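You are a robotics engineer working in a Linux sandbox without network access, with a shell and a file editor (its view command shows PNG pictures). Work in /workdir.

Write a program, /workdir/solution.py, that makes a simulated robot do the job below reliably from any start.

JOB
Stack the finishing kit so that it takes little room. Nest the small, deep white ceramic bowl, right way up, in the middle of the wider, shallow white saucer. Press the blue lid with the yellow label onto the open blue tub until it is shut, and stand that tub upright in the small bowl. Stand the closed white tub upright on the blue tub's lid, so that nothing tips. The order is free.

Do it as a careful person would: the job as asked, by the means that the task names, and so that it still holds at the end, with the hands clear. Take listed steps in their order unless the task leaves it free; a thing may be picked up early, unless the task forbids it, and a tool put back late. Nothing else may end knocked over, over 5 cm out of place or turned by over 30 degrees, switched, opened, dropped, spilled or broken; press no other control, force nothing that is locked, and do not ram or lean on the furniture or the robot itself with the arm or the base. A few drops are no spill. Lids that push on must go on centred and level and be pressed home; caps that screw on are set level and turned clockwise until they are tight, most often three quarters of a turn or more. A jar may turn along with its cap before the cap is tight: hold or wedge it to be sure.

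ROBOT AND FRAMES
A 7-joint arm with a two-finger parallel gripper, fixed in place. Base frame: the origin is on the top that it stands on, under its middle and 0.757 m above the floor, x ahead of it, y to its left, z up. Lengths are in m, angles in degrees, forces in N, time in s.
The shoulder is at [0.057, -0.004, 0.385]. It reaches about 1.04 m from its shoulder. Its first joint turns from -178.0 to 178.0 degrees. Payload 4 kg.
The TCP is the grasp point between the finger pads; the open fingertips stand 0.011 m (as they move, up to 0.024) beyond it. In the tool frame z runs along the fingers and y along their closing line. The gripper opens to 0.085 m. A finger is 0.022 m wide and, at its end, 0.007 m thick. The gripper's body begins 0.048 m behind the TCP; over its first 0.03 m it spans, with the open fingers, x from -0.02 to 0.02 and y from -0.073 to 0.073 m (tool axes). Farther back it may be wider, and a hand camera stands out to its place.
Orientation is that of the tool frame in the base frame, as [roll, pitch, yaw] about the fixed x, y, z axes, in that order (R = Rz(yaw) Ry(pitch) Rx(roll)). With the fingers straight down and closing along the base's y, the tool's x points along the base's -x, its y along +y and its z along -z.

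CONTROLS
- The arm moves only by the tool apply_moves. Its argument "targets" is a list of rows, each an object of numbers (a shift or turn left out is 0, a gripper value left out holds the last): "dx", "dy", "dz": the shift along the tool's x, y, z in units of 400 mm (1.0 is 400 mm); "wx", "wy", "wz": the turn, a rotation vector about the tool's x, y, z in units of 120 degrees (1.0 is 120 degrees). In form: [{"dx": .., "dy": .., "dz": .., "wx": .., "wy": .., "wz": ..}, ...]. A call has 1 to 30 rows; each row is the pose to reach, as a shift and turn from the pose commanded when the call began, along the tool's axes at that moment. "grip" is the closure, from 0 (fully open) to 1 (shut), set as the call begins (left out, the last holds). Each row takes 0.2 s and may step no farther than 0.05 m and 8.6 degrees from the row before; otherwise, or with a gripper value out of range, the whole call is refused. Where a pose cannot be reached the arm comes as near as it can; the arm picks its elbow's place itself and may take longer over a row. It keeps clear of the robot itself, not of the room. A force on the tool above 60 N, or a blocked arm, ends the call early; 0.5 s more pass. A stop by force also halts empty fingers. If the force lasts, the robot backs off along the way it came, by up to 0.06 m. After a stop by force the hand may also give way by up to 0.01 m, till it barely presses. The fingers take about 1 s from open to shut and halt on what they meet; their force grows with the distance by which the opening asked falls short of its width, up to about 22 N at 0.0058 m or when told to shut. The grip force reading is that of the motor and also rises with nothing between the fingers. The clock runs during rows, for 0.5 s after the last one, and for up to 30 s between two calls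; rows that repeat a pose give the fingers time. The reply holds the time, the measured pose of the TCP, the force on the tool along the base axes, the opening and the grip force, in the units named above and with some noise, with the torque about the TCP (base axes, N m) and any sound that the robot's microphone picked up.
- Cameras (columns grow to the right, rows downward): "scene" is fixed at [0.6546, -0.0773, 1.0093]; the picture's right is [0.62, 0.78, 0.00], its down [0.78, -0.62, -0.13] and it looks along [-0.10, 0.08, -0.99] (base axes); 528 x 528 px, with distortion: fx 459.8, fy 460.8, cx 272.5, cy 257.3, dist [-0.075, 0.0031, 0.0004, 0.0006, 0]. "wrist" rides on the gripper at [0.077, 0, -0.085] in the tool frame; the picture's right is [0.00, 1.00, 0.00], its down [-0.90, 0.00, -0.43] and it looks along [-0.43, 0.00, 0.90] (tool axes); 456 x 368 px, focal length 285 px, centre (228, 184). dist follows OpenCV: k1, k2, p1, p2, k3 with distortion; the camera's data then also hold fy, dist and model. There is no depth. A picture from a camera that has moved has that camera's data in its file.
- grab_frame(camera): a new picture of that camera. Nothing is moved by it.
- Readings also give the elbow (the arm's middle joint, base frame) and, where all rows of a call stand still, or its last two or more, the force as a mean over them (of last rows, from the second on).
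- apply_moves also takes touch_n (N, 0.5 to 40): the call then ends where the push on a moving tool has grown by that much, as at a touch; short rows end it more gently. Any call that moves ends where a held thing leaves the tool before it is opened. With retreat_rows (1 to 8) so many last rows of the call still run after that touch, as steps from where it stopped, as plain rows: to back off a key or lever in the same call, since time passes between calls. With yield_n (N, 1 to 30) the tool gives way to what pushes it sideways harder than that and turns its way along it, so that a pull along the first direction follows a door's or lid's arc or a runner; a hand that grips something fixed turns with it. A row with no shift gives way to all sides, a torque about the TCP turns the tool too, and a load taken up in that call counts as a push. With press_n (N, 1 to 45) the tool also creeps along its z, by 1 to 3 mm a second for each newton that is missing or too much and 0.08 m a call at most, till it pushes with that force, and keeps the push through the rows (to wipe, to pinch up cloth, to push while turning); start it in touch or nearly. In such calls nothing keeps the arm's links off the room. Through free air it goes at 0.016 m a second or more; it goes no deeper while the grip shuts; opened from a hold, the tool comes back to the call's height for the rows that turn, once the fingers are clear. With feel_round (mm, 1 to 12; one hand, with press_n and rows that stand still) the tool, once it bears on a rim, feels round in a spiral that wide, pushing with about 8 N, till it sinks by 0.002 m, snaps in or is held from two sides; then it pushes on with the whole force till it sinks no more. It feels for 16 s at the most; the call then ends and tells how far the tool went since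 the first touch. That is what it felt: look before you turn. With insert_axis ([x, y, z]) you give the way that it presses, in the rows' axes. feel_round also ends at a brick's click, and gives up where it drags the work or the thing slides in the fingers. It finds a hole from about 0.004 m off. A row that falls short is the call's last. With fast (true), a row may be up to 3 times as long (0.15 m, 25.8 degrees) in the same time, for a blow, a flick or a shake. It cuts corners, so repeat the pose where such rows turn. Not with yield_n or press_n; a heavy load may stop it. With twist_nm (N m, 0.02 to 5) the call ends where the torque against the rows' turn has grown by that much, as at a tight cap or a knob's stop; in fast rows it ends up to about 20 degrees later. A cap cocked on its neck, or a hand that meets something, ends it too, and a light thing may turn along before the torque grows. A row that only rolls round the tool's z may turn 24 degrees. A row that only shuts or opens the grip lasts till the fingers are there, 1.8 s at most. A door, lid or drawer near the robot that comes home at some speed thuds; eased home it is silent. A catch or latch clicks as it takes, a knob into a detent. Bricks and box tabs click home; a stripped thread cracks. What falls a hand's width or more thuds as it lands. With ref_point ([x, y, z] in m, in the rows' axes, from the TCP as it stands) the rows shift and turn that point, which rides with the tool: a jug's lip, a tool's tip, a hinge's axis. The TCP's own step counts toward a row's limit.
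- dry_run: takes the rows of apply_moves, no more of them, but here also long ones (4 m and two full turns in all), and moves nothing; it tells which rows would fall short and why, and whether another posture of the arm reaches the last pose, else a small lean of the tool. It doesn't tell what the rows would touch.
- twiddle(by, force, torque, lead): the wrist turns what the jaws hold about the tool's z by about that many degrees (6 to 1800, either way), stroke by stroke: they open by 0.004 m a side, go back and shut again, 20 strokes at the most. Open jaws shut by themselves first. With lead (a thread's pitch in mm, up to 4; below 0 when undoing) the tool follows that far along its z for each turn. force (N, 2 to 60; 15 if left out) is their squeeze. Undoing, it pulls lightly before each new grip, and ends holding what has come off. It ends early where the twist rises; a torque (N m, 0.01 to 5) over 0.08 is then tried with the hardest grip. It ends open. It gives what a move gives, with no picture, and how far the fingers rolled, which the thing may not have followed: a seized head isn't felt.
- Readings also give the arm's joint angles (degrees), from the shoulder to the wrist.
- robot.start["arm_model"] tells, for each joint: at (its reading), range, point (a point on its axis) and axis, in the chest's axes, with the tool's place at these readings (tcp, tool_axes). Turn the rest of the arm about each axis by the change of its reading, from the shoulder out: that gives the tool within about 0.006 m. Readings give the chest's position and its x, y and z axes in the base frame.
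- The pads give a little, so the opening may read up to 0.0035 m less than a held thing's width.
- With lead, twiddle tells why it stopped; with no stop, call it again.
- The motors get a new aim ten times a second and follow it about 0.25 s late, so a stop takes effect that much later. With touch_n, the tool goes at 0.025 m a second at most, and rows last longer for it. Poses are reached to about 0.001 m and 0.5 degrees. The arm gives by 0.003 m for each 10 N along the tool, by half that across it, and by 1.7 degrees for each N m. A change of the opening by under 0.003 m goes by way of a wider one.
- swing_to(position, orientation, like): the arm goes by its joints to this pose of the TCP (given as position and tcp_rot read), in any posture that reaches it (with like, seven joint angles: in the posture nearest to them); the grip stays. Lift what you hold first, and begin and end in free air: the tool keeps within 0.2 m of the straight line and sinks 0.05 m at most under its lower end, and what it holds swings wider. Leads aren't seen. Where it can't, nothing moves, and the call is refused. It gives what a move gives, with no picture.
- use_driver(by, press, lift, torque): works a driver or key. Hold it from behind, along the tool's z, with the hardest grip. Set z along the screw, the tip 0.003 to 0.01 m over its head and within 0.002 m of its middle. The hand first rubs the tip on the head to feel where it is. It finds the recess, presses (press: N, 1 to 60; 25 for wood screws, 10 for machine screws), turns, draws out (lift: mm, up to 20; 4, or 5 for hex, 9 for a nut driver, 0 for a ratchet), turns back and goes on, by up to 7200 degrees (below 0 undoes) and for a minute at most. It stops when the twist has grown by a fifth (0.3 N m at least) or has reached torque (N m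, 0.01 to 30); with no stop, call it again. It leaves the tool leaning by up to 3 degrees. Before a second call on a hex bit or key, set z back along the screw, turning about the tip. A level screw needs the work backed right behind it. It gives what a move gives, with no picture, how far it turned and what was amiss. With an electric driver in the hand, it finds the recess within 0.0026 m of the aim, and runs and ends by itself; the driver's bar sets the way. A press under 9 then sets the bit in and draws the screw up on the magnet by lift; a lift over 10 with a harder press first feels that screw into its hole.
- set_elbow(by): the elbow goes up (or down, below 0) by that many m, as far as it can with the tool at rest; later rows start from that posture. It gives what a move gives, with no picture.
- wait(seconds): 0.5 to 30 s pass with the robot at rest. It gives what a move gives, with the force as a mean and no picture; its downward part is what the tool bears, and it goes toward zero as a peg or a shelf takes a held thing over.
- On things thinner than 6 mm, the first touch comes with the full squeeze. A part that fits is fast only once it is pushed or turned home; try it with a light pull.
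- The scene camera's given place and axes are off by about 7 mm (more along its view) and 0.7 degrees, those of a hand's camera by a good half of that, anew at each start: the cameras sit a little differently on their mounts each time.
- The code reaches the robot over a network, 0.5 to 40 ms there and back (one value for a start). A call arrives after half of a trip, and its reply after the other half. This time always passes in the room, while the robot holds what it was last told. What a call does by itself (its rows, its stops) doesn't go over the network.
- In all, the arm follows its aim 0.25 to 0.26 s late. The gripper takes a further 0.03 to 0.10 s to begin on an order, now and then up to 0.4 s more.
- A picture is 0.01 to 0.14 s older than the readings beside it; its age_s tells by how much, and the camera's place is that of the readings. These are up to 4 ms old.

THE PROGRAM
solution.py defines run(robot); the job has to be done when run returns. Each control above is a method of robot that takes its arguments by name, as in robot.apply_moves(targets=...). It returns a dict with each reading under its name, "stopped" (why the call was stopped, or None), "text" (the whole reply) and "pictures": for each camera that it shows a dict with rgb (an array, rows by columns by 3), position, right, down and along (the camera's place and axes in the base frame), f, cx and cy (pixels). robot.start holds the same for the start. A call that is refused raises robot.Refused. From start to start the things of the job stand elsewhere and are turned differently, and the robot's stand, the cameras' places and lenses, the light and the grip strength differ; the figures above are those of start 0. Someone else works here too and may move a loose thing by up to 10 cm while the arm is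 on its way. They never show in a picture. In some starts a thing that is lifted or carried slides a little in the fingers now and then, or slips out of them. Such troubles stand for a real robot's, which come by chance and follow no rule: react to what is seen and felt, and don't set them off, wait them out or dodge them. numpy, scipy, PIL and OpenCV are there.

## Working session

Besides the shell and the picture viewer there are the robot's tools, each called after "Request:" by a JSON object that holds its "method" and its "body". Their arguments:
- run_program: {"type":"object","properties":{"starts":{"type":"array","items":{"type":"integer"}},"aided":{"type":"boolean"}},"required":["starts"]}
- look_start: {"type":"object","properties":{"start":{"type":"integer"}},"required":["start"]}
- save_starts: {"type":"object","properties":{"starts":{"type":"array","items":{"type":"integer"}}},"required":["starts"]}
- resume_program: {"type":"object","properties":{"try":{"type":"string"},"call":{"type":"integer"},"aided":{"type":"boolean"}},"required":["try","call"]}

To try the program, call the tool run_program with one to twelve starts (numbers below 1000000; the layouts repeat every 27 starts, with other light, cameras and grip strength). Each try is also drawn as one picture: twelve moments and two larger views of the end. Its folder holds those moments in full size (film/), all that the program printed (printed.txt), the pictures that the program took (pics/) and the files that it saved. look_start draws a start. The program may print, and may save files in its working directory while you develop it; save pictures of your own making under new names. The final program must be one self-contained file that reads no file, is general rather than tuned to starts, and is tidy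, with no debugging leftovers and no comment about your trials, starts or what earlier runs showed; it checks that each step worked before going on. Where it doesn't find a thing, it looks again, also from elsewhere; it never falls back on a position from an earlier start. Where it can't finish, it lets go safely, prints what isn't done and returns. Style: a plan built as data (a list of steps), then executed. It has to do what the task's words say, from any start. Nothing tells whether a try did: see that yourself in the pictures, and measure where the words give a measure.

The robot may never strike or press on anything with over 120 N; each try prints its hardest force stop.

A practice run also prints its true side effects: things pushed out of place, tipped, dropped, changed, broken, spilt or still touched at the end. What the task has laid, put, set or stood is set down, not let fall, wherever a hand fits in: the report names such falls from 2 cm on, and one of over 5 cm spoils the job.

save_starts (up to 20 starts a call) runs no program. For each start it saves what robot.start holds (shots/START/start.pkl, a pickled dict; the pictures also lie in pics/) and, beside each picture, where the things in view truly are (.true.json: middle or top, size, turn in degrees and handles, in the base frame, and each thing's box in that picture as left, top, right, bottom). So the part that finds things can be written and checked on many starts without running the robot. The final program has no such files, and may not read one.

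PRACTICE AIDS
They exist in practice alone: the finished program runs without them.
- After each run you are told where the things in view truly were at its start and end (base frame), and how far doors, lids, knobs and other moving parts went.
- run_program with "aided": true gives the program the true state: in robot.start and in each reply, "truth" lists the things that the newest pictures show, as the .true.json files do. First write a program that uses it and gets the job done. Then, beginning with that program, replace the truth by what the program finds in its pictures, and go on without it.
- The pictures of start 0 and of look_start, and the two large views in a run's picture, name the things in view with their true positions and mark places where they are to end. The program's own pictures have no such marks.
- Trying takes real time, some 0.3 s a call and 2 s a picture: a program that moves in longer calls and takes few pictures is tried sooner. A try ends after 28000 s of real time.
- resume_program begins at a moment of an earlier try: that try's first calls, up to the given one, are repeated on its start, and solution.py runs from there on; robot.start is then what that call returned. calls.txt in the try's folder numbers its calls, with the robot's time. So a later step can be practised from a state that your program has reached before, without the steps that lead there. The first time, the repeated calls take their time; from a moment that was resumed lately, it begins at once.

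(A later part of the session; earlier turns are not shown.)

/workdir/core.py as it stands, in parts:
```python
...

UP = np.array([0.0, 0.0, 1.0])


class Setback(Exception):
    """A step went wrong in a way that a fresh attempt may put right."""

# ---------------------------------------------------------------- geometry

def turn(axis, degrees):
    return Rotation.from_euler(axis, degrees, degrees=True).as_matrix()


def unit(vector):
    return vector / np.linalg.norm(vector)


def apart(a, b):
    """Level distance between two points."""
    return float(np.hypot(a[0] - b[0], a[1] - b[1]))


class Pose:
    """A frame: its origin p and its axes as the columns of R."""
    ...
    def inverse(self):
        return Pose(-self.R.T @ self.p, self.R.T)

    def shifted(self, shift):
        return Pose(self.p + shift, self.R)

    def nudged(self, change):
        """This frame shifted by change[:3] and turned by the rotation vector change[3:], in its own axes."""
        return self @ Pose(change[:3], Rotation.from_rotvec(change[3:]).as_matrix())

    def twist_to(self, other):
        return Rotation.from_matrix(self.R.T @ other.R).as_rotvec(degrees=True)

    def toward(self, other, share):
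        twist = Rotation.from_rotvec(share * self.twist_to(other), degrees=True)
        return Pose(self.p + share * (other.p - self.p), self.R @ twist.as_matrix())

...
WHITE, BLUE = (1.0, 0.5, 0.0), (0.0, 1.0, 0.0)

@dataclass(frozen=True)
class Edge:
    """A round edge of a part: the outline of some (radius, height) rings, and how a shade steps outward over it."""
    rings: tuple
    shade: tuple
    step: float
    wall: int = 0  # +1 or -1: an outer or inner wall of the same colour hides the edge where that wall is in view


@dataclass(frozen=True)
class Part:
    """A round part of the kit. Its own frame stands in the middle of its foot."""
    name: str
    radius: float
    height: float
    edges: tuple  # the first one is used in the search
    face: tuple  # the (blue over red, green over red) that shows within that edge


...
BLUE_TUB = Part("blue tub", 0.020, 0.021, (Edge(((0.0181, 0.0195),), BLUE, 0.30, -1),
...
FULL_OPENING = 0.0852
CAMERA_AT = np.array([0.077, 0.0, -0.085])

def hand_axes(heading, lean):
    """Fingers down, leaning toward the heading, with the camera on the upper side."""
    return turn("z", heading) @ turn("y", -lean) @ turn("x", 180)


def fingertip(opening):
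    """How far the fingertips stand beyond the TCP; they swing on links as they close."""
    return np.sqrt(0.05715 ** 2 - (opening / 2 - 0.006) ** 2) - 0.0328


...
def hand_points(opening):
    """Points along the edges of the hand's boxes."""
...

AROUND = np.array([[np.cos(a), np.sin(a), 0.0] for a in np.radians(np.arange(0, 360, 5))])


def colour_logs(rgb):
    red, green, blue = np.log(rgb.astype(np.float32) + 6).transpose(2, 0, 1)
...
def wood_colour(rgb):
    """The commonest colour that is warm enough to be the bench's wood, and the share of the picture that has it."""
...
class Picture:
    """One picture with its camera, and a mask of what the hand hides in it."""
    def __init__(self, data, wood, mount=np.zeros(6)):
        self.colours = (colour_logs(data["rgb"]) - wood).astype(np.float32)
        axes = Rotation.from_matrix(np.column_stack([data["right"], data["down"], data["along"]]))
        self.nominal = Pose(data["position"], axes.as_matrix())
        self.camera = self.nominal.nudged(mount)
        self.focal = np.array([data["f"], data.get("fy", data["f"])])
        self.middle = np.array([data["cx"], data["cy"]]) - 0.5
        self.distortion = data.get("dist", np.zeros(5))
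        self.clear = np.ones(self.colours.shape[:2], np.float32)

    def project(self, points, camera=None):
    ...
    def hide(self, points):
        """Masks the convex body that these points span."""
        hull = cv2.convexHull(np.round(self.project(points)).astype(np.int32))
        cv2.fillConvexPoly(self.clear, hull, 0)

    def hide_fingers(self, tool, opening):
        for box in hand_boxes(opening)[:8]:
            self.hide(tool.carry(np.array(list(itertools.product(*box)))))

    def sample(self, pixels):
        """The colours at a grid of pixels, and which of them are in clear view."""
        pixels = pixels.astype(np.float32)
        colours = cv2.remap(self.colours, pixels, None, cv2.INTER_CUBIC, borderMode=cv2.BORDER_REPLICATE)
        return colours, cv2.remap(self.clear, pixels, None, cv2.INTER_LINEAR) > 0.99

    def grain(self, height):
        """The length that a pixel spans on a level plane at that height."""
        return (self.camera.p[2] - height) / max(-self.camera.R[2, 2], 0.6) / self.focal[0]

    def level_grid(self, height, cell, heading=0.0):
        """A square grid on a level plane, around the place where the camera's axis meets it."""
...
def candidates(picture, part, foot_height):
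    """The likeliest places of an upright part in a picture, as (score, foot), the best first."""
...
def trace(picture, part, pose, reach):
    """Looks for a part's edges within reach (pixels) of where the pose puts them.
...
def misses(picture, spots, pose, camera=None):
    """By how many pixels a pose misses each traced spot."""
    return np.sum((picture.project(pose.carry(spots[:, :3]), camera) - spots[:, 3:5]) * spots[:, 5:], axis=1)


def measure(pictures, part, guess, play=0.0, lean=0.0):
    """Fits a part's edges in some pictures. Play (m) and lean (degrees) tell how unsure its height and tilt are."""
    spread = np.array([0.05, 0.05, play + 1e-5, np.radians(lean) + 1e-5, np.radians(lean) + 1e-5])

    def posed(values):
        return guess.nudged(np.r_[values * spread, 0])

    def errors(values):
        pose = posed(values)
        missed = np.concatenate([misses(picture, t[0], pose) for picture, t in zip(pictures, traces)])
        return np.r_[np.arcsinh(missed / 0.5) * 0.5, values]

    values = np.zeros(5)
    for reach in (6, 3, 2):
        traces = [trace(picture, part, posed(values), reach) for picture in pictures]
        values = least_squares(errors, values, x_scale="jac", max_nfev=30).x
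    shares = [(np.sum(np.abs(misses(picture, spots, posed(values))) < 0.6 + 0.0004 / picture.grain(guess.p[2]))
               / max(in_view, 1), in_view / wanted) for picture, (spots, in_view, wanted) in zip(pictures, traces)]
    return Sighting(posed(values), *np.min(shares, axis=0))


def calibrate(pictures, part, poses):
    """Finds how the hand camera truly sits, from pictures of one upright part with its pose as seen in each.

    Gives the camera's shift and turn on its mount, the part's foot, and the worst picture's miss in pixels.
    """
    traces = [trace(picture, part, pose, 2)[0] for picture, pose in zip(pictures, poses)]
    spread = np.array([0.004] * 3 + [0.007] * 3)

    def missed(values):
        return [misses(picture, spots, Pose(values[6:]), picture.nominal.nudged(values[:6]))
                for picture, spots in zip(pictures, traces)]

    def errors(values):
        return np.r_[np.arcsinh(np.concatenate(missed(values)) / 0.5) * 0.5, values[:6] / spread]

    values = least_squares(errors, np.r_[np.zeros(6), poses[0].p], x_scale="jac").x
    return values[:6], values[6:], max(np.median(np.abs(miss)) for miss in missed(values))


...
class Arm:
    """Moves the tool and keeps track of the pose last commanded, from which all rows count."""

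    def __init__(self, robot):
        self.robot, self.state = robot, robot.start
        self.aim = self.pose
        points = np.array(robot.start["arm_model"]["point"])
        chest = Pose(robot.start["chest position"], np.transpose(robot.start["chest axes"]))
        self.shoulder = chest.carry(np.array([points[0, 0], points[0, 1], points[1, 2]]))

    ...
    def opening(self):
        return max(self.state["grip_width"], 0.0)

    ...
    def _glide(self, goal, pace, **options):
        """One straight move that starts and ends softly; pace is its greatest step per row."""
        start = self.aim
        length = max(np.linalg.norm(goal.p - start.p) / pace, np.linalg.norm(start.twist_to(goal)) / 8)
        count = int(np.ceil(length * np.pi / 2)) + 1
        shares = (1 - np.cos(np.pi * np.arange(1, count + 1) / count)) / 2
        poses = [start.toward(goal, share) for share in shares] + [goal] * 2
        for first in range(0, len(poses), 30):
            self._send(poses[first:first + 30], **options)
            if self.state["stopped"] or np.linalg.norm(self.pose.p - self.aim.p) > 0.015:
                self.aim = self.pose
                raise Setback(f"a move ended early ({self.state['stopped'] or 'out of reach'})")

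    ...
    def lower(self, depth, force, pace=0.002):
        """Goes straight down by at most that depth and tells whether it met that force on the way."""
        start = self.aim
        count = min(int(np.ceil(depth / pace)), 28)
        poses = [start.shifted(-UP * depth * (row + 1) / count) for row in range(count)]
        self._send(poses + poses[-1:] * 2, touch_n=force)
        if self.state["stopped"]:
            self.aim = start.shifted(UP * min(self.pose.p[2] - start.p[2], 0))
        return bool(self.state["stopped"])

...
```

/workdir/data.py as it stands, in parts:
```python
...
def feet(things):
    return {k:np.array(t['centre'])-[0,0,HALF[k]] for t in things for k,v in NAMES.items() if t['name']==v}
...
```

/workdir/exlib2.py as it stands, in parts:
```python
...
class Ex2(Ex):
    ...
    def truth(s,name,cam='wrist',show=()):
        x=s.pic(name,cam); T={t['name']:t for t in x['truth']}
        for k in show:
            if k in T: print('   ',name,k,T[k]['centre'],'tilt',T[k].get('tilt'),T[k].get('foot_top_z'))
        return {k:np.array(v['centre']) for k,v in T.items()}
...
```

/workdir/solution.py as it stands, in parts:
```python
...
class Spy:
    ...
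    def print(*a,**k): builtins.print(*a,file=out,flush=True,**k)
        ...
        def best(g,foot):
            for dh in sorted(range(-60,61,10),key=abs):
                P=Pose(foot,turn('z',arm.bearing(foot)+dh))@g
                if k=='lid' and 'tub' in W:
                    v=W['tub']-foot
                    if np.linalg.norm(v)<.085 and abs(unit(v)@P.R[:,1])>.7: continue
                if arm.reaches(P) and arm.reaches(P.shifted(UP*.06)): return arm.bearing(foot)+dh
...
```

```bash
cd /workdir; python3 - <<'EOF'
s=open('src/b0_parts.py').read()
s=s[:s.index('SAUCER = Part')]+'''def lid_edges(foot):
    """The rim of the yellow label and the outline of the blue lid, with the lid's foot at that height."""
    return (Edge(((0.0175, foot + 0.0094),), BLUE, 0.60),
            Edge(((0.0233, foot + 0.008), (0.0233, foot)), BLUE, -0.45))


SAUCER = Part("saucer", 0.055, 0.024, (Edge(((0.0545, 0.024),), WHITE, -0.35),), (0.57, 0.23))
BOWL = Part("small bowl", 0.0425, 0.030, (Edge(((0.0426, 0.0293),), WHITE, -0.30),), (0.57, 0.23))
WHITE_TUB = Part("white tub", 0.024, 0.031, (Edge(((0.0234, 0.029), (0.0234, 0.021)), WHITE, -0.40),), (0.47, 0.20))
OPEN_TUB = Part("open blue tub", 0.020, 0.021, (Edge(((0.0181, 0.0195),), BLUE, 0.30, -1),
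                                                Edge(((0.0210, 0.019),), BLUE, -0.25, +1)), (-0.24, -0.10))
LID = Part("blue lid", 0.024, 0.010, lid_edges(0.0), (0.08, 0.14))
SHUT_TUB = Part("shut blue tub", 0.024, 0.025, lid_edges(0.015), LID.face)
KIT = (LID, OPEN_TUB, BOWL, SAUCER, WHITE_TUB)
'''
s=s.replace('''    face: tuple  # the (blue over red, green over red) that shows within that edge
''','''    face: tuple  # the (blue over red, green over red) that shows within that edge

    @property
    def hull(self):
        return np.vstack([self.radius * AROUND[::3], self.radius * AROUND[::3] + self.height * UP])
''')
open('src/b0_parts.py','w').write(s)

s=open('src/a_head.py').read()
s=s.replace('''UP = np.array([0.0, 0.0, 1.0])
''','''UP = np.array([0.0, 0.0, 1.0])
AROUND = np.array([[np.cos(a), np.sin(a), 0.0] for a in np.radians(np.arange(0, 360, 5))])
''')
open('src/a_head.py','w').write(s)

s=open('src/b1_hand.py').read()
s=s.replace('CAMERA_AT = np.array([0.077, 0.0, -0.085])','CAMERA = Pose([0.077, 0.0, -0.085], turn("y", -25.5) @ turn("z", 90))')
s+='''

@dataclass(frozen=True)
class Grip:
    """How the pads take hold of a part: across its middle, or on a rim whose wall slopes outward."""
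    depth: float  # how far they reach below its top
    band: float  # the height of the band that they bear on
    width: float  # the opening when it is held
    wide: float  # the opening with which they come and go
    rim: float = 0.0
    slope: float = 0.0

    def poses(self, part, lean):
        """The tool's poses in the part's own frame that centre the pads on it at that lean."""
        axes, tip = hand_axes(0, lean), fingertip(self.width)
        across, along = np.meshgrid(np.linspace(-0.011, 0.011, 45), np.linspace(tip - 0.0375, tip, 76))
        pad = np.outer(across, axes[:, 0]) + np.outer(along, axes[:, 2])
        top = pad[:, 2].min() + self.depth
        bearing = pad[(pad[:, 2] < top) & (pad[:, 2] > top - self.band)]
        tool = Pose([-bearing[:, 0].mean(), 0, -top], axes)
        return [Pose([0, side * self.rim, part.height], turn("x", -side * self.slope)) @ tool
                for side in ((1, -1) if self.rim else (1,))]
'''
open('src/b1_hand.py','w').write(s)

s=open('src/b2_vision.py').read()
s=s.replace('''AROUND = np.array([[np.cos(a), np.sin(a), 0.0] for a in np.radians(np.arange(0, 360, 5))])


''','')
s=s[:s.index('def calibrate(')]+'''def sight(pictures, part, guess, foot_heights, play=0.0, lean=0.0):
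    """The best-supported pose of a part in some pictures, at the guess or anywhere else, or None if there is none."""
    starts = [guess] if guess else []
    for height in foot_heights:
        axes = guess.R if guess else np.eye(3)
        starts += [Pose(foot, axes) for score, foot in candidates(pictures[0], part, height)[:2] if score > 0.35]
    sightings = [measure(pictures, part, start, play, lean) for start in starts]
    sound = [s for s in sightings if s.support > 0.5 and s.in_view > 0.35]
    return max(sound, key=lambda s: s.support + 0.2 * s.in_view).pose if sound else None


def fit_mount(pictures, part, poses):
    """Finds how the hand camera truly sits, from pictures of one upright part with its pose as seen in each.

    Gives the camera's shift and turn on its mount, the part's foot, and the worst picture's miss in pixels.
    """
    traces = [trace(picture, part, pose, 3)[0] for picture, pose in zip(pictures, poses)]
    spread = np.array([0.004, 0.004, 0.006] + [0.007] * 3)

    def missed(values):
        return [misses(picture, spots, Pose(values[6:9]), picture.nominal.nudged(values[:6])) + swell
                for picture, spots, swell in zip(pictures, traces, values[9:])]

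    def errors(values):
        return np.r_[soften(np.concatenate(missed(values))), values[:6] / spread, values[9:] / 0.3]

    values = least_squares(errors, np.r_[np.zeros(6), poses[0].p, np.zeros(len(poses))], x_scale="jac").x
    return values[:6], values[6:9], max(np.median(np.abs(miss)) for miss in missed(values))
'''
s=s.replace("np.r_[np.arcsinh(missed / 0.5) * 0.5, values]","np.r_[soften(missed), values]")
s=s.replace('''def measure(''','''def soften(missed):
    """Lessens the weight of spots that were traced on something else."""
    return 0.5 * np.arcsinh(missed / 0.5)


def measure(''')
open('src/b2_vision.py','w').write(s)
EOF
cat > src/b3_relief.py <<'EOF'


# ---------------------------------------------------------------- what stands on the bench

def stereo_points(left, right, level):
    """Points on whatever shows in two pictures that were taken side by side above a bench at that level."""
    base = right.camera.p - left.camera.p
    cell, width = left.grain(level), np.hypot(*base[:2])
    grid = left.level_grid(level, cell, np.degrees(np.arctan2(base[1], base[0])))
    views, masks = [], []
    for picture in (left, right):
        colours, clear = picture.sample(picture.project(grid))
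        view = cv2.GaussianBlur(colours[..., 0], (0, 0), 0.7)
        view = np.where(clear, 400 * (view - cv2.GaussianBlur(view, (0, 0), 8)), 0)
        views.append((np.pad(view, ((0, 0), (112, 48))) + 128).clip(0, 255).astype(np.uint8))
        masks.append(cv2.erode(clear.astype(np.uint8), np.ones((9, 9))) > 0)
    matcher = cv2.StereoSGBM_create(-48, 160, 5, P1=300, P2=2000, disp12MaxDiff=1, preFilterCap=63, uniquenessRatio=25,
                                    speckleWindowSize=80, speckleRange=1, mode=cv2.STEREO_SGBM_MODE_HH)
    shifts = matcher.compute(*views)[:, 112:-48] / 16
    rows, columns = np.nonzero(masks[0] & masks[1] & (shifts > -6))
    shifts, ground = shifts[rows, columns], grid[rows, columns]
    points = ground + (shifts * cell / (width + shifts * cell))[:, None] * (left.camera.p - ground)
    return points[masks[1][rows, np.clip(columns - np.round(shifts).astype(int), 0, len(grid) - 1)]]


class Bench:
    """The level of the bench's top, and a map of how high things stand above it."""
    CELL, SIZE = 0.005, 560

    def __init__(self):
        self.level = 0.0
        self.heights = np.zeros((self.SIZE, self.SIZE), np.float32)

    def cells(self, points):
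        return tuple(np.clip(points[..., :2] / self.CELL + self.SIZE / 2, 0, self.SIZE - 1).astype(int).T)

    def disc(self, middle, radius):
        rows, columns = (np.indices(self.heights.shape) + 0.5 - self.SIZE / 2) * self.CELL
        return np.hypot(rows - middle[0], columns - middle[1]) < radius

    def record(self, points):
        """Gives each cell that was well seen the height of its fourth highest point."""
        cells = np.ravel_multi_index(self.cells(points), self.heights.shape)
        order = np.lexsort((-points[:, 2], cells))
        seen, first, count = np.unique(cells[order], return_index=True, return_counts=True)
        self.heights.flat[seen[count >= 6]] = np.maximum(points[order[first[count >= 6] + 3], 2] - self.level, 0)

    def take(self, part, foot):
        """Notes that a part no longer stands there."""
        disc = self.disc(foot, part.radius + 0.012)
        self.heights[disc] = np.minimum(self.heights[disc], max(foot[2] - self.level, 0))

    def ground(self, margin, without=()):
        """The map with everything grown sideways by the margin, leaving out some (middle, radius) discs."""
        heights = self.heights.copy()
        for middle, radius in without:
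            heights[self.disc(middle, radius)] = 0
        size = 2 * round(margin / self.CELL) + 1
        return self.level + cv2.dilate(heights, cv2.getStructuringElement(cv2.MORPH_ELLIPSE, (size, size)))

    def gap(self, ground, points):
        """The least height of some points above a ground map."""
        return float(np.min(points[:, 2] - ground[self.cells(points)]))
EOF
cat > src/c_arm.py <<'EOF'


# ---------------------------------------------------------------- the arm

UPPER_ARM, FOREARM, WRIST_TO_TCP = 0.4208, 0.3144, 0.3095
EASY_SPAN, FULL_SPAN = 0.722, 0.7335  # from the shoulder to the wrist


class Arm:
    """Moves the tool and keeps track of the pose last commanded, from which all rows count."""

    def __init__(self, robot, bench):
        self.robot, self.bench, self.state = robot, bench, robot.start
        self.aim = self.pose
        self.snapped = False
        points = np.array(robot.start["arm_model"]["point"])
        chest = Pose(robot.start["chest position"], np.transpose(robot.start["chest axes"]))
        self.shoulder = chest.carry(np.array([points[0, 0], points[0, 1], points[1, 2]]))

    @property
    def pose(self):
        return Pose(self.state["position"], turn("xyz", self.state["tcp_rot"]))

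    @property
    def opening(self):
        return max(self.state["grip_width"], 0.0)

    def bearing(self, point):
        return float(np.degrees(np.arctan2(point[1] - self.shoulder[1], point[0] - self.shoulder[0])))

    def span(self, pose):
        return float(np.linalg.norm(pose.p - WRIST_TO_TCP * pose.R[:, 2] - self.shoulder))

    def reaches(self, pose, limit=FULL_SPAN):
        """Whether the arm gets there with its elbow up and some room to spare in the wrist."""
        span = self.span(pose)
        if not 0.28 < span < limit:
            return False
        outward = (pose.p - WRIST_TO_TCP * pose.R[:, 2] - self.shoulder) / span
        along = (UPPER_ARM ** 2 - FOREARM ** 2 + span ** 2) / (2 * span)
        elbow = along * outward + np.sqrt(UPPER_ARM ** 2 - along ** 2) * unit(UP - outward[2] * outward)
        return unit(span * outward - elbow) @ pose.R[:, 2] > np.cos(np.radians(105))

    def _send(self, poses, **options):
        rows = []
        for pose in poses:
            row = np.r_[self.aim.R.T @ (pose.p - self.aim.p) / 0.4, self.aim.twist_to(pose) / 120]
            rows.append(dict(zip(("dx", "dy", "dz", "wx", "wy", "wz"), row.tolist())))
        self.state = self.robot.apply_moves(targets=rows, **options)
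        self.aim = poses[-1]
        self.snapped |= any(line.startswith("heard") and "snap" in line for line in self.state["text"].splitlines())

    def _halt(self):
        self.aim = self.pose
        raise Setback(f"a move ended early ({self.state['stopped'] or 'out of reach'})")

    def follow(self, path, pace):
        """Runs along a chain of poses through free air, starting and ending softly; pace is the top step per row."""
        path = [self.aim] + path
        marks = np.cumsum([0] + [max(np.linalg.norm(b.p - a.p) / pace, np.linalg.norm(a.twist_to(b)) / 8, 1e-6)
                                 for a, b in zip(path, path[1:])])
        count = int(np.ceil(marks[-1] * np.pi / 2)) + 1
        shares = (1 - np.cos(np.pi * np.arange(1, count) / count)) / 2
        places = np.interp(shares * marks[-1], marks, np.arange(len(path)))
        poses = [path[int(place)].toward(path[int(place) + 1], place % 1) for place in places] + path[-1:] * 3
        for first in range(0, len(poses), 30):
            self._send(poses[first:first + 30])
            if self.state["stopped"] or np.linalg.norm(self.pose.p - self.aim.p) > 0.012:
                self._halt()
        # A stop leaves the commanded pose only roughly known, so the readings pull it in bit by bit.
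        self.aim = self.aim.toward(self.pose, 1.0 if np.linalg.norm(self.pose.p - self.aim.p) > 0.005 else 0.2)

    def travel(self, goal, margin=0.03, load=np.empty((0, 3))):
        """Goes to a pose, or above it, keeping the hand and its load that far above what stands on the bench."""
        start, ground = self.aim, self.bench.ground(0.015)
        body = np.vstack([hand_points(self.opening), load])
        length = max(np.linalg.norm(goal.p - start.p), 0.003 * np.linalg.norm(start.twist_to(goal)))
        shares = np.linspace(0, 1, 2 + int(length / 0.01))
        path = [start.toward(goal, share) for share in shares]
        needs = np.array([max(margin - self.bench.gap(ground, pose.carry(body)), 0) for pose in path])
        lifts = np.max(needs - 0.8 * np.maximum(length * np.abs(shares[:, None] - shares) - 0.01, 0), axis=1)
        if lifts[0] > 0.008:
            self.rise(lifts[0])
        self.follow([self.drawn_in(pose.shifted(lift * UP)) for pose, lift in zip(path, lifts)], 0.035)

    def drawn_in(self, pose):
        """The pose, shifted toward the shoulder as far as the arm's span asks."""
        inward = unit((self.shoulder - pose.p) * [1, 1, 0])
        for _ in range(4):
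            pose = pose.shifted(inward * max(self.span(pose) - FULL_SPAN, 0))
        return pose

    def rise(self, height, pace=0.015):
        self.follow([self.drawn_in(self.aim.shifted(height * share * UP)) for share in (0.25, 0.5, 1)], pace)

    def stand_by(self, bearing):
        """Goes up, then by the joints to that bearing, into the posture with the elbow up and the wrist in mid-range."""
        goal = Pose(self.shoulder * [1, 1, 0] + turn("z", bearing) @ [0.5, 0, 0.38], hand_axes(bearing, 35))
        self.rise(max(goal.p[2] - self.aim.p[2], 0), 0.035)
        angles = Rotation.from_matrix(goal.R).as_euler("xyz", degrees=True)
        self.state = self.robot.swing_to(position=goal.p.tolist(), orientation=angles.tolist(),
                                         like=[bearing, 30, 0, 90, 0, 50, 0])
        self.aim = self.pose

    def lower(self, depth, force, pace=0.0025):
        """Goes straight down by at most that depth and tells whether it met that force on the way."""
        start = self.aim
        count = int(np.clip(np.ceil(depth / pace), 1, 28))
        poses = [start.shifted(-UP * depth * (row + 1) / count) for row in range(count)]
        self._send(poses + poses[-1:] * 2, touch_n=force)
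        if self.state["stopped"] and "held thing" in self.state["stopped"]:
            self._halt()
        if self.state["stopped"]:
            self.aim = start.shifted(UP * min(self.pose.p[2] - start.p[2], 0))
        return bool(self.state["stopped"])

    def grip(self, opening):
        if opening == 0 or abs(opening - self.opening) > 0.002:
            self._send([self.aim] * 5, grip=float(np.clip(1 - opening / FULL_OPENING, 0, 1)))
            if self.state["stopped"]:
                self.aim = self.pose
EOF
cat > src/d_0_lookout.py <<'EOF'


# ---------------------------------------------------------------- looking

# Views for calibrating the hand camera: distance, lean, heading off the bearing, roll, and the lid's place in the picture.
CALIBRATION_VIEWS = ((0.18, 0, 0, 0, (0.0, -0.3)), (0.21, 20, 0, -75, (0.4, -0.2)), (0.22, 45, -45, 0, (-0.4, -0.2)),
                     (0.21, 50, 0, 0, (0.0, 0.0)), (0.22, 45, 45, 0, (0.4, -0.2)), (0.21, 20, 0, 75, (-0.4, -0.2)),
                     (0.29, 21, 0, 0, (0.0, -0.06)))
STEREO_BASE = 0.04


class Lookout:
    """Finds the parts with the two cameras and remembers where each was last seen."""

    def __init__(self, robot, arm, bench):
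        self.robot, self.arm, self.bench = robot, arm, bench
        self.mount = np.zeros(6)
        self.woods = {}
        scene = self.develop("scene", robot.start)
        self.work_area = scene.level_grid(bench.level, 0.02).mean(axis=(0, 1))
        self.places = {part: Pose(spot) for part in KIT for spot in self.scene_spots(scene, part)[:1]}

    def develop(self, camera, reply):
        data = reply["pictures"][camera]
        wood = wood_colour(data["rgb"])
        self.woods[camera] = max(wood, self.woods.get(camera, wood), key=lambda found: found[1])
        return Picture(data, self.woods[camera][0], self.mount if camera == "wrist" else np.zeros(6))

    def picture(self, camera="wrist"):
        picture = self.develop(camera, self.robot.grab_frame(camera=camera))
        if camera == "wrist":
            picture.hide_fingers(self.arm.pose, self.arm.opening)
        return picture

    def scene_spots(self, scene, part):
        return [foot for score, foot in candidates(scene, part, self.bench.level)[:3] if score > 0.3]

    def viewpoint(self, point, distance, lean=21, swing=0, roll=0, place=(0.0, -0.06)):
        """A tool pose from which the hand camera sees a point, leaning as near to the given lean as reach allows."""
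        seen_at = CAMERA.carry(distance * unit(np.r_[place, 1]))
        for degrees in sorted(range(0, 66, 3), key=lambda other: abs(other - lean)):
            axes = hand_axes(self.arm.bearing(point) + swing, degrees) @ turn("z", roll)
            pose = Pose(point - axes @ seen_at, axes)
            if self.arm.reaches(pose, EASY_SPAN - 0.005):
                return pose
        return None

    def survey(self, point, distance=0.29):
        """Takes two pictures side by side above a point and maps what stands around it."""
        pose = self.viewpoint(point, distance)
        if pose is None:
            return None
        self.arm.travel(pose.shifted(-STEREO_BASE / 2 * pose.R[:, 1]))
        self.arm.grip(FULL_OPENING)
        pair = [self.picture()]
        self.arm.follow([self.arm.aim.shifted(STEREO_BASE * pose.R[:, 1])], 0.02)
        pair.append(self.picture())
        self.bench.record(stereo_points(*pair, self.bench.level))
        return pair

    def spots(self, part):
        """Where to look for a part, and from how far: the likeliest places first, then all around."""
        last = self.places[part].p if part in self.places else self.work_area
        if part in self.places:
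            yield last, 0.29
        yield from ((spot, 0.29) for spot in self.scene_spots(self.picture("scene"), part)[:1])
        bearing = self.arm.bearing(last)
        self.arm.stand_by(bearing - 60 * np.sign(bearing + 1e-3))
        yield from ((spot, 0.29) for spot in self.scene_spots(self.picture("scene"), part))
        yield from ((last * [1, 1, 0] + 0.25 * outward, 0.42) for outward in AROUND[::12])

    def locate(self, part):
        """Finds a part, measures it from straight above and maps its surroundings."""
        for spot, distance in self.spots(part):
            for _ in range(3):
                pair = self.survey(spot + part.height * UP, distance)
                heights = {self.bench.level, max(spot[2], self.bench.level)}
                pose = pair and sight(pair, part, None, heights, play=0.004, lean=1.5)
                if not pose or pose.p[2] < self.bench.level - 0.010:
                    break
                if apart(pose.p, spot) < 0.05 and distance < 0.3:
                    if pose.p[2] < self.bench.level + 0.002:
                        pose = measure(pair, part, Pose([*pose.p[:2], self.bench.level])).pose
                    self.places[part] = pose
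                    return pose
                spot, distance = pose.p, 0.29
        raise Impasse(f"the {part.name} was not found standing upright")

    def calibrate(self):
        """Finds how the hand camera sits on its mount, and the level of the bench, by viewing the lid from all sides."""
        foot = self.locate(LID).p
        pictures, poses = [], []
        for view in CALIBRATION_VIEWS:
            viewpoint = self.viewpoint(foot + LID.height * UP, *view)
            if viewpoint is None:
                continue
            self.arm.travel(viewpoint)
            picture = self.picture()
            pose = sight([picture], LID, None, [foot[2]], play=0.01)
            if pose and apart(pose.p, foot) > 0.025:
                raise Setback("the lid moved while the camera was being calibrated")
            if pose:
                pictures.append(picture)
                poses.append(pose)
        if len(pictures) < 5:
            raise Setback("the lid was not seen from enough sides")
        mount, foot, worst_miss = fit_mount(pictures, LID, poses)
        if worst_miss > 0.7:
            raise Setback("the views of the lid disagree")
        self.mount, self.bench.level, self.places[LID] = mount, foot[2], Pose(foot)
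EOF
cat > src/d_1_handler.py <<'EOF'


# ---------------------------------------------------------------- picking and placing

HOVER = 0.05  # how high above its grip the hand stops for a look
PEEK = 0.052  # how far short of its seat a held part stops, so that both show in one picture
CARRY = 0.012  # how high a held part passes over other things


@dataclass
class Load:
    """A part in the fingers."""
    part: Part
    grip: Grip
    origin: Pose  # where it was taken from
    held: Pose  # its frame in the tool's frame
    first_seen: Pose  # that frame as the camera saw it before the lift, to tell slides from the camera's own errors
    last_seen: Pose

    @property
    def now(self):
        return self.last_seen @ self.first_seen.inverse() @ self.held


class Handler:
    """Takes parts up and sets them down, looking before each move that depends on where a part is."""

    def __init__(self, arm, bench, lookout):
        self.arm, self.bench, self.lookout = arm, bench, lookout
        self.load = None

    def headings(self, tool, foot, grounds, body):
        """The (cost, heading) of holding a part at that foot with the tool posed so in its frame, the best first."""
        options = []
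        for swing in range(-70, 71, 10):
            heading = self.arm.bearing(foot) + swing
            pose = Pose(foot, turn("z", heading)) @ tool
            back = pose.shifted(turn("z", heading) @ [-PEEK, 0, 0.03])
            if self.arm.reaches(pose) and self.arm.reaches(back) and self.arm.reaches(pose.shifted(0.02 * UP)):
                points = pose.carry(body)
                tight, loose = (np.clip(-self.bench.gap(ground, points) - 0.002, 0, 0.03) for ground in grounds)
                strain = max(self.arm.span(pose) - EASY_SPAN, 0)
                options.append((600 * tight + 100 * loose + 150 * strain + abs(swing) / 100, heading))
        return sorted(options)

    def grounds(self, *feet):
        """Ground maps with a tight and a loose margin, without the parts that stand at these feet."""
        discs = [(pose.p, part.radius + 0.010) for part, pose in self.lookout.places.items()
                 if any(apart(pose.p, foot) < 0.02 for foot in feet)]
        return [self.bench.ground(margin, discs) for margin in (0.005, 0.02)]

    def choose_grip(self, step, source, seat):
        """The tool's pose in the part's frame and the heading at the source that suit both ends of the move best."""
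        body, grounds = hand_points(step.grip.wide), (self.grounds(source), self.grounds(seat))
        choices = []
        for lean in range(0, 68, 3):
            for tool in step.grip.poses(step.part, lean):
                ends = [self.headings(tool, foot, maps, body) for foot, maps in zip((source, seat), grounds)]
                if all(ends):
                    choices.append((ends[0][0][0] + ends[1][0][0] + lean / 40, tool, ends[0][0][1]))
        if not choices:
            raise Impasse(f"the {step.part.name} or its place is out of reach")
        return min(choices, key=lambda choice: choice[0])[1:]

    def relook(self, part, slack):
        """Checks in a fresh picture that a part is still within slack of its place, and notes where exactly."""
        was = self.lookout.places[part]
        pose = sight([self.lookout.picture()], part, was, [was.p[2]])
        if pose:
            self.lookout.places[part] = pose
        if not pose or apart(pose.p, was.p) > slack:
            raise Setback(f"the {part.name} is no longer where it was")
        return pose

    def pick(self, step):
        arm, places, part = self.arm, self.lookout.places, step.part
        tool, heading = self.choose_grip(step, places[part].p, places[step.onto].p + step.seat * UP)

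        def grip_pose(above):
            return Pose(places[part].p + above * UP, turn("z", heading)) @ tool

        arm.grip(step.grip.wide)
        arm.travel(arm.drawn_in(grip_pose(HOVER)), margin=0.02)
        self.relook(part, 0.01)
        arm.follow([grip_pose(step.grip.depth + 0.012)], 0.012)
        self.relook(part, 0.003)
        if arm.lower(arm.aim.p[2] - grip_pose(0).p[2], 3) and arm.pose.p[2] > grip_pose(0.002).p[2]:
            raise Setback(f"the fingers met something on the way down to the {part.name}")
        self.relook(part, 0.003)
        arm.grip(0)
        if abs(arm.opening - step.grip.width) > 0.003:
            raise Setback(f"the fingers did not close on the {part.name}")
        picture = self.lookout.picture()
        origin = measure([picture], part, Pose(places[part].p, turn("z", heading)))
        if origin.support < 0.5:
            raise Setback(f"the {part.name} does not sit well in the fingers")
        seen = arm.pose.inverse() @ measure([picture], part, origin.pose, play=0.001, lean=1).pose
        self.load = Load(part, step.grip, origin.pose, arm.pose.inverse() @ origin.pose, seen, seen)
        self.bench.take(part, origin.pose.p)
        arm.rise(CARRY, 0.006)

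    def carry(self, goal):
        """Takes the held part to a pose, or above it if something is in the way."""
        self.arm.travel(goal @ self.load.now.inverse(), CARRY, self.load.now.carry(self.load.part.hull))

    def peek(self, onto):
        """Measures in one picture how the held part sits in the fingers, and gives the pose of what it is to go onto."""
        load, picture = self.load, self.lookout.picture()
        expected = self.arm.pose @ load.last_seen
        seen = sight([picture], load.part, expected, [expected.p[2]], play=0.001, lean=1)
        if not seen:
            raise Setback(f"the {load.part.name} has shifted in the fingers")
        load.last_seen = self.arm.pose.inverse() @ seen
        picture.hide(seen.carry(1.05 * load.part.hull))
        was = self.lookout.places[onto]
        return sight([picture], onto, was, [was.p[2]])

    def place(self, step):
        arm, places = self.arm, self.lookout.places
        for _ in range(5):
            target = places[step.onto].p
            options = self.headings(self.load.now.inverse(), target + step.seat * UP, self.grounds(target),
                                    hand_points(step.grip.wide))
            if not options:
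                raise Setback(f"the {step.onto.name} is out of reach with this grip")
            axes = turn("z", options[0][1])
            self.carry(Pose(target + axes @ [-PEEK, 0, step.onto.height + CARRY], axes))
            seen = self.peek(step.onto)
            if not seen:
                raise Setback(f"the {step.onto.name} is no longer where it was")
            places[step.onto] = seen
            if apart(seen.p, target) < 0.004 and self.seat(step, Pose(seen.p + step.seat * UP, axes)):
                self.let_go()
                return
        raise Setback(f"the {step.part.name} would not go into place")

    def seat(self, step, goal):
        """Lowers the held part onto its seat and presses it if need be; if it does not go home, lifts it clear again."""
        arm, final = self.arm, goal @ self.load.now.inverse()
        above = max((arm.aim @ self.load.now).p[2] - goal.p[2], step.onto.height + 0.008 - step.seat)
        arm.follow([final.shifted(above * UP)], 0.015)
        home = arm.lower(above + 0.004, 2) and abs(arm.pose.p[2] - final.p[2]) < step.slack
        for force in step.press:
            if home and not arm.snapped:
                arm.lower(force * 0.0015, force, 0.001)
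        if (home and not step.press) or (step.press and arm.snapped):
            return True
        arm.rise(final.p[2] + above - arm.aim.p[2], 0.008)
        return False

    def let_go(self):
        load, self.load = self.load, None
        self.lookout.places[load.part] = Pose((self.arm.pose @ load.now).p)
        self.arm.grip(load.grip.wide - 0.004)
        self.arm.rise(0.06, 0.01)

    def clear_hand(self):
        """Puts back whatever is still held, or notes where it was lost, and leaves the hand open and clear."""
        arm, load = self.arm, self.load
        if load and arm.opening > load.grip.width - 0.003:
            try:
                self.carry(load.origin.shifted(CARRY * UP))
                arm.lower((arm.aim @ load.now).p[2] - self.bench.level + 0.01, 2)
            except Setback:
                if arm.opening > load.grip.width - 0.003:
                    arm.lower(0.12, 2)
            self.let_go()
        else:
            if load:
                self.load = None
                self.lookout.places[load.part] = Pose([*(arm.pose @ load.now).p[:2], self.bench.level])
            arm.grip(min(arm.opening + 0.012, FULL_OPENING))
            arm.rise(0.06, 0.01)
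EOF
cat > src/d_2_plan.py <<'EOF'


# ---------------------------------------------------------------- the plan

@dataclass(frozen=True)
class Step:
    """One part goes onto another."""
    task: str
    part: Part
    grip: Grip
    onto: Part
    seat: float  # how far its foot ends above the foot of that other part
    height: float  # and how far above the bench
    within: Part = None  # the part in whose middle it must show afterwards
    slack: float = 0.005  # how far off its seat the first touch may come
    press: tuple = ()  # the forces to try in turn until it snaps home
    makes: Part = None  # what the two parts are from then on


PLAN = [
    Step("nest the small bowl in the saucer", BOWL, Grip(0.013, 0.013, 0.0045, 0.022, rim=0.0405, slope=13.5),
         onto=SAUCER, seat=0.008, height=0.008, within=SAUCER),
    Step("press the lid onto the blue tub", LID, Grip(0.0085, 0.010, 0.048, 0.058),
         onto=OPEN_TUB, seat=0.0165, height=0.015, slack=0.0028, press=(18, 28), makes=SHUT_TUB),
    Step("stand the blue tub in the bowl", SHUT_TUB, Grip(0.009, 0.010, 0.048, 0.058),
         onto=BOWL, seat=0.008, height=0.016, within=BOWL),
    Step("stand the white tub on the blue tub", WHITE_TUB, Grip(0.018, 0.010, 0.048, 0.058),
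         onto=SHUT_TUB, seat=0.025, height=0.041, within=BOWL),
]
MOST_ATTEMPTS = 20


class Job:
    """Works through a plan, checking each step by sight before it goes on."""

    def __init__(self, robot, plan):
        self.bench = Bench()
        self.arm = Arm(robot, self.bench)
        self.lookout = Lookout(robot, self.arm, self.bench)
        self.handler = Handler(self.arm, self.bench, self.lookout)
        self.plan, self.pending = plan, list(plan)
        self.calibrated = False

    def is_done(self, step):
        pose = self.lookout.locate(step.part)
        if abs(pose.p[2] - self.bench.level - step.height) > 0.004 or pose.tilt > 6:
            return False
        if step.makes:
            return self.arm.snapped
        around = self.lookout.glance(step.within)
        return around is not None and apart(pose.p, around.p) < 0.004

    def advance(self):
        """Strikes the next step off if it is done, goes back if what it builds on is amiss, and else carries it out."""
        step, places = self.pending[0], self.lookout.places
        if self.is_done(step):
            self.pending.pop(0)
            if step.makes:
                places[step.makes] = Pose(places.pop(step.part).p - step.height * UP)
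            return
        covered = step.onto in places and apart(places[step.part].p, places[step.onto].p) < 0.015
        if not covered:
            base = next((earlier for earlier in self.plan if earlier.part is step.onto), None)
            if base is None:
                self.lookout.locate(step.onto)
            elif not self.is_done(base):
                self.pending.insert(0, base)
                return
        self.handler.pick(step)
        self.handler.place(step)

    def work(self):
        self.arm.stand_by(self.arm.bearing(self.lookout.work_area))
        for _ in range(MOST_ATTEMPTS):
            try:
                if not self.calibrated:
                    self.lookout.calibrate()
                    self.calibrated = True
                self.advance()
            except Setback as setback:
                print(f"Trying again: {setback}.")
                self.handler.clear_hand()
            if not self.pending:
                return


def run(robot):
    job = Job(robot, PLAN)
    try:
        job.work()
    except (Impasse, Setback, robot.Refused) as reason:
        print(f"Giving up: {reason}.")
        job.handler.clear_hand()
    for step in job.pending:
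        print(f"Not done: {step.task}.")
EOF
python3 - <<'EOF'
s=open('/workdir/src/a_head.py').read()
s=s.replace('''

# ---------------------------------------------------------------- geometry''','''

class Impasse(Exception):
    """The job cannot go on."""


# ---------------------------------------------------------------- geometry''')
open('/workdir/src/a_head.py','w').write(s)
s=open('/workdir/src/d_0_lookout.py').read()
s=s.replace('''        pair = [self.picture()]
        self.arm.follow([self.arm.aim.shifted(STEREO_BASE * pose.R[:, 1])], 0.02)
        pair.append(self.picture())
        self.bench.record(stereo_points(*pair, self.bench.level))
        return pair
''','''        left = self.picture()
        self.arm.follow([self.arm.aim.shifted(STEREO_BASE * pose.R[:, 1])], 0.02)
        self.pair = [left, self.picture()]
        self.bench.record(stereo_points(*self.pair, self.bench.level))
        return self.pair
''').replace("        self.woods = {}\n","        self.woods, self.pair = {}, None\n")
s=s.replace('''    def calibrate(self):''','''    def glance(self, part):
        """The pose of a part if it shows in the last survey."""
        was = self.places.get(part)
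        pose = sight(self.pair, part, was, [was.p[2] if was else self.bench.level])
        if pose:
            self.places[part] = pose
        return pose

    def calibrate(self):''')
open('/workdir/src/d_0_lookout.py','w').write(s)
EOF
cat > src/dev.py <<'EOF'


import pickle as _pk, time as _time, traceback as _tb, builtins as _bi, sys as _sys
NAMES={'small bowl':('dip dish',.015),'saucer':('trinket dish',.012),'open blue tub':('flux tub',.0105),'blue lid':('flux tub lid',.005),'shut blue tub':('flux tub lid',.020),'white tub':('wax tub lid',.026)}
class Spy:
    """development wrapper: logs calls and keeps pictures with the truth"""
    def __init__(s, robot):
        s._r=robot; s.start=robot.start; s.Refused=robot.Refused; s.last=robot.start; s.n=0; s.truth={}
        s.f=open('log.pkl','wb'); _pk.dump(('start',robot.start,robot.start),s.f); s.calls=open('trace.txt','w')
    def __getattr__(s, name):
        fn=getattr(s._r,name)
        def call(**k):
            x=fn(**k); s.n+=1
            if name=='grab_frame':
                f=_sys._getframe(2); tag=f.f_code.co_name; part=f.f_locals.get('part') or f.f_locals.get('onto') or f.f_back.f_locals.get('part')
                tag+=' '+(part.name if part else '')
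                _pk.dump((f'{s.n} {tag}',x,s.last),s.f); s.f.flush(); s.truth={t['name']:t for t in x.get('truth',[])}
                _bi.print(s.n,'pic',k['camera'],tag,file=s.calls)
            elif 'position' in x:
                s.last=x
                extra=[l[:110] for l in x['text'].split('\n') if l.split(':')[0] not in ('clock','position','tcp_rot','wrist_force','ft_torque','grip_width','finger_force','joint angles','elbow','chest position','chest axes','mean force') and 'joints allow' not in l]
                _bi.print(s.n,name[:5],'t%.1f'%x['clock'],x['position'],'F',x['wrist_force'],'w',x['grip_width'],{a:round(b,2) for a,b in k.items() if a in('grip','touch_n','press_n')} or '','q',[int(q) for q in x['joint angles']],extra or '',file=s.calls)
            s.calls.flush()
            return x
        return call
_run=run
def run(robot):
    spy=Spy(robot); out=open('out.txt','w'); G=globals()
    def log(*a):
        for f in (out,spy.calls): _bi.print('   #',spy.n,*a,file=f,flush=True)
    def mm(v): return np.round(np.asarray(v)*1000,1).tolist()
    def off(part,pose):
        t=spy.truth.get(NAMES[part.name][0])
        return f"err {mm(pose.p+pose.R[:,2]*NAMES[part.name][1]-t['centre'])} tt {t['tilt']}" if t else ''
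    def wrap(owner,name,after):
        fn=owner[name] if isinstance(owner,dict) else getattr(owner,name)
        def w(*a,**k):
            r=fn(*a,**k); after(r,*a,**k); return r
        owner.__setitem__(name,w) if isinstance(owner,dict) else setattr(owner,name,w)
    ms=[]
    wrap(G,'measure',lambda r,*a,**k: ms.append(r))
    def a_sight(r,pics,part,*a,**k):
        log(_sys._getframe(2).f_code.co_name,part.name,*((mm(r.p),'tilt %.1f'%r.tilt,off(part,r)) if r else ['NONE']),[(round(float(m.support),2),round(float(m.in_view),2)) for m in ms]); ms.clear()
    wrap(G,'sight',a_sight)
    wrap(G,'fit_mount',lambda r,*a: (log('MOUNT',mm(r[0][:3]),np.degrees(r[0][3:]).round(2),'foot',mm(r[1]),off(LID,Pose(r[1])),'miss %.2f'%r[2]),_pk.dump(r,open('mount.pkl','wb'))))
    def a_grip(r,h,step,source,seat):
        log('GRIP',step.part.name,'lean %.0f'%np.degrees(np.arctan2(r[0].R[0,2],np.hypot(*r[0].R[1:,2]))),'swing %.0f'%(r[1]-h.arm.bearing(source)),[np.round(h.headings(r[0],f,h.grounds(f),hand_points(step.grip.wide))[0],2).tolist() for f in (source,seat)])
        np.savez_compressed('map%d.npz'%spy.n,h=h.bench.heights)
    wrap(Handler,'choose_grip',a_grip)
    wrap(Handler,'peek',lambda r,h,onto: log('held',mm(h.load.now.p-h.load.held.p),'turned',h.load.held.twist_to(h.load.now).round(1),off(h.load.part,h.arm.pose@h.load.now)))
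    def a_lower(r,arm,*a):
        f=_sys._getframe(2).f_locals
        if 'final' in f: log('LOWER',r,a,'off seat',mm(arm.pose.p-f['final'].p),'snap',arm.snapped)
    wrap(Arm,'lower',a_lower)
    errs=[]
    wrap(Arm,'follow',lambda r,arm,path,pace: errs.append(np.r_[arm.pose.p-path[-1].p,np.linalg.norm(arm.pose.twist_to(path[-1]))/1000]))
    wrap(Job,'is_done',lambda r,j,step: log('DONE?',step.task,r))
    G['print']=lambda *a:(log('PRINT',*a),_bi.print(*a))
    t=_time.process_time()
    try: _run(spy)
    except Exception: log(_tb.format_exc()); raise
    log('move errors mean',mm(np.mean(errs,0)),'std',mm(np.std(errs,0)),'cpu %.0f'%(_time.process_time()-t),'clock',spy.last['clock']); np.save('errs.npy',errs)
EOF
cat > mk.sh <<'EOF'
cat src/a_head.py src/b0_parts.py src/b1_hand.py src/b2_vision.py src/b3_*.py src/c_arm.py src/d_*.py > core.py; cat core.py src/dev.py > solution.py
EOF
sh mk.sh; python3 -c "
from core import *
print(CAMERA.R.round(2))"; python3 -m pyflakes core.py 2>&1 | head
```

```text
[[ 0.   -0.9  -0.43]
 [ 1.    0.    0.  ]
 [ 0.   -0.43  0.9 ]]
python3.13: No module named pyflakes
```

Request:
{"method": "run_program", "body": {"starts": [0,1], "aided": true}}

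```text
start 0: the program ran to its end; ended at 623 s after 316 calls; force stops 0; side effects: none; picture: runs/010_start0/film.png
truly, at the start (base frame, m): dip dish middle [0.84, -0.078, 0.015], turned -100.0 degrees; trinket dish middle [0.636, -0.077, 0.012], turned -90.0 degrees; flux tub middle [0.761, 0.231, 0.011], turned 107.0 degrees; wax tub middle [0.48, 0.0, 0.014], turned 0.0 degrees; flux tub lid middle [0.77, 0.17, 0.005], turned 0.0 degrees; wax tub lid middle [0.48, 0.0, 0.026], turned 0.0 degrees
truly, at the end (base frame, m): dip dish middle [0.637, -0.078, 0.023], turned -122.0 degrees; trinket dish middle [0.636, -0.077, 0.012], turned -90.0 degrees; flux tub middle [0.634, -0.077, 0.027], turned 83.0 degrees; wax tub middle [0.48, 0.0, 0.014], turned 0.0 degrees; flux tub lid middle [0.634, -0.077, 0.036], turned -89.0 degrees; wax tub lid middle [0.48, 0.0, 0.026], turned 0.0 degrees; guitar pick middle [0.621, 0.188, 0.004], turned 40.0 degrees; brown flux dauber middle [0.935, 0.165, 0.035], turned 0.0 degrees; rosewood offcut middle [0.79, 0.32, 0.004], turned -4.0 degrees
truly, parts that move: bass tailpiece stud turns from -720 (shut) to 720 (open) degrees: -0 at the start, -0 to -0 on the way, -0 at the end; tailpiece slides from -3 (shut) to 3 (open) mm: 0 at the start, 0 to 0 on the way, 0 at the end; treble tailpiece stud turns from -720 (shut) to 720 (open) degrees: -0 at the start, -0 to -0 on the way, -0 at the end
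Trying again: the shut blue tub is no longer where it was.
Trying again: the shut blue tub is no longer where it was.
Trying again: the shut blue tub is no longer where it was.
Trying again: the shut blue tub is no longer where it was.
Trying again: the shut blue tub is no longer where it was.
Trying again: the shut blue tub does not sit well in the fingers.
Trying again: the shut blue tub is no longer where it was.
Trying again: the shut blue tub is no longer where it was.
Trying again: the shut blue tub is no longer where it was.
Trying again: the shut blue tub is no longer where it was.
Trying again: the shut blue tub is no longer where it was.
Trying again: the shut blue tub is no longer where it was.
Not done: stand the blue tub in the bowl.
Not done: stand the white tub on the blue tub.

start 1: the program ran to its end; ended at 360 s after 185 calls; force stops 0; side effects: none; picture: runs/010_start1/film.png
truly, at the start (base frame, m): dip dish middle [0.756, 0.231, 0.012], turned -7.0 degrees; trinket dish middle [0.894, 0.177, 0.009], turned 86.0 degrees; flux tub middle [0.459, 0.518, 0.008], turned -158.0 degrees; flux tub lid middle [0.63, 0.37, 0.002], turned 90.0 degrees; amplifier gain knob middle [0.146, 0.4, 0.196], turned to 135.0 degrees (shut 0.0, open 270.0); amplifier volume knob middle [0.146, 0.462, 0.196], turned to 135.0 degrees (shut 0.0, open 270.0); input jack plug middle [0.148, 0.348, 0.196], turned 90.0 degrees; practice amplifier middle [0.12, 0.44, 0.093], turned 90.0 degrees; microfibre cloth middle [0.322, 0.407, 0.0]; white wax dauber middle [0.28, 0.545, 0.032], turned 90.0 degrees; grey oil dauber middle [0.34, 0.55, 0.032], turned 90.0 degrees; soldering heat knob middle [0.216, 0.647, 0.08], turned to 0.0 degrees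 (shut 0.0, open 270.0); guitar lead middle [0.129, 0.201, 0.041]; rosewood offcut middle [0.48, 0.39, 0.001], turned 86.0 degrees; guitar jack plug middle [0.326, 0.205, 0.007], turned 90.0 degrees; soldering station middle [0.19, 0.665, 0.035], turned 90.0 degrees
truly, at the end (base frame, m): dip dish middle [0.895, 0.18, 0.02], turned -62.0 degrees; trinket dish middle [0.893, 0.18, 0.009], turned 86.0 degrees; flux tub lid middle [0.895, 0.181, 0.033], turned 69.0 degrees; wax tub lid middle [0.892, 0.18, 0.064], turned 167.0 degrees
truly, parts that move: amplifier gain knob turns from 0 (shut) to 270 (open) degrees: 135 at the start, 135 to 135 on the way, 135 at the end; amplifier volume knob turns from 0 (shut) to 270 (open) degrees: 135 at the start, 135 to 135 on the way, 135 at the end; soldering heat knob turns from 0 (shut) to 270 (open) degrees: 0 at the start, 0 to 0 on the way, 0 at the end; bass tailpiece stud turns from -720 (shut) to 720 (open) degrees: -0 at the start, -0 to -0 on the way, -0 at the end; tailpiece slides from -3 (shut) to 3 (open) mm: 0 at the start, 0 to 0 on the way, 0 at the end; treble tailpiece stud turns from -720 (shut) to 720 (open) degrees: -0 at the start, -0 to -0 on the way, -0 at the end
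Trying again: the blue lid is no longer where it was.
Trying again: the blue lid is no longer where it was.
```

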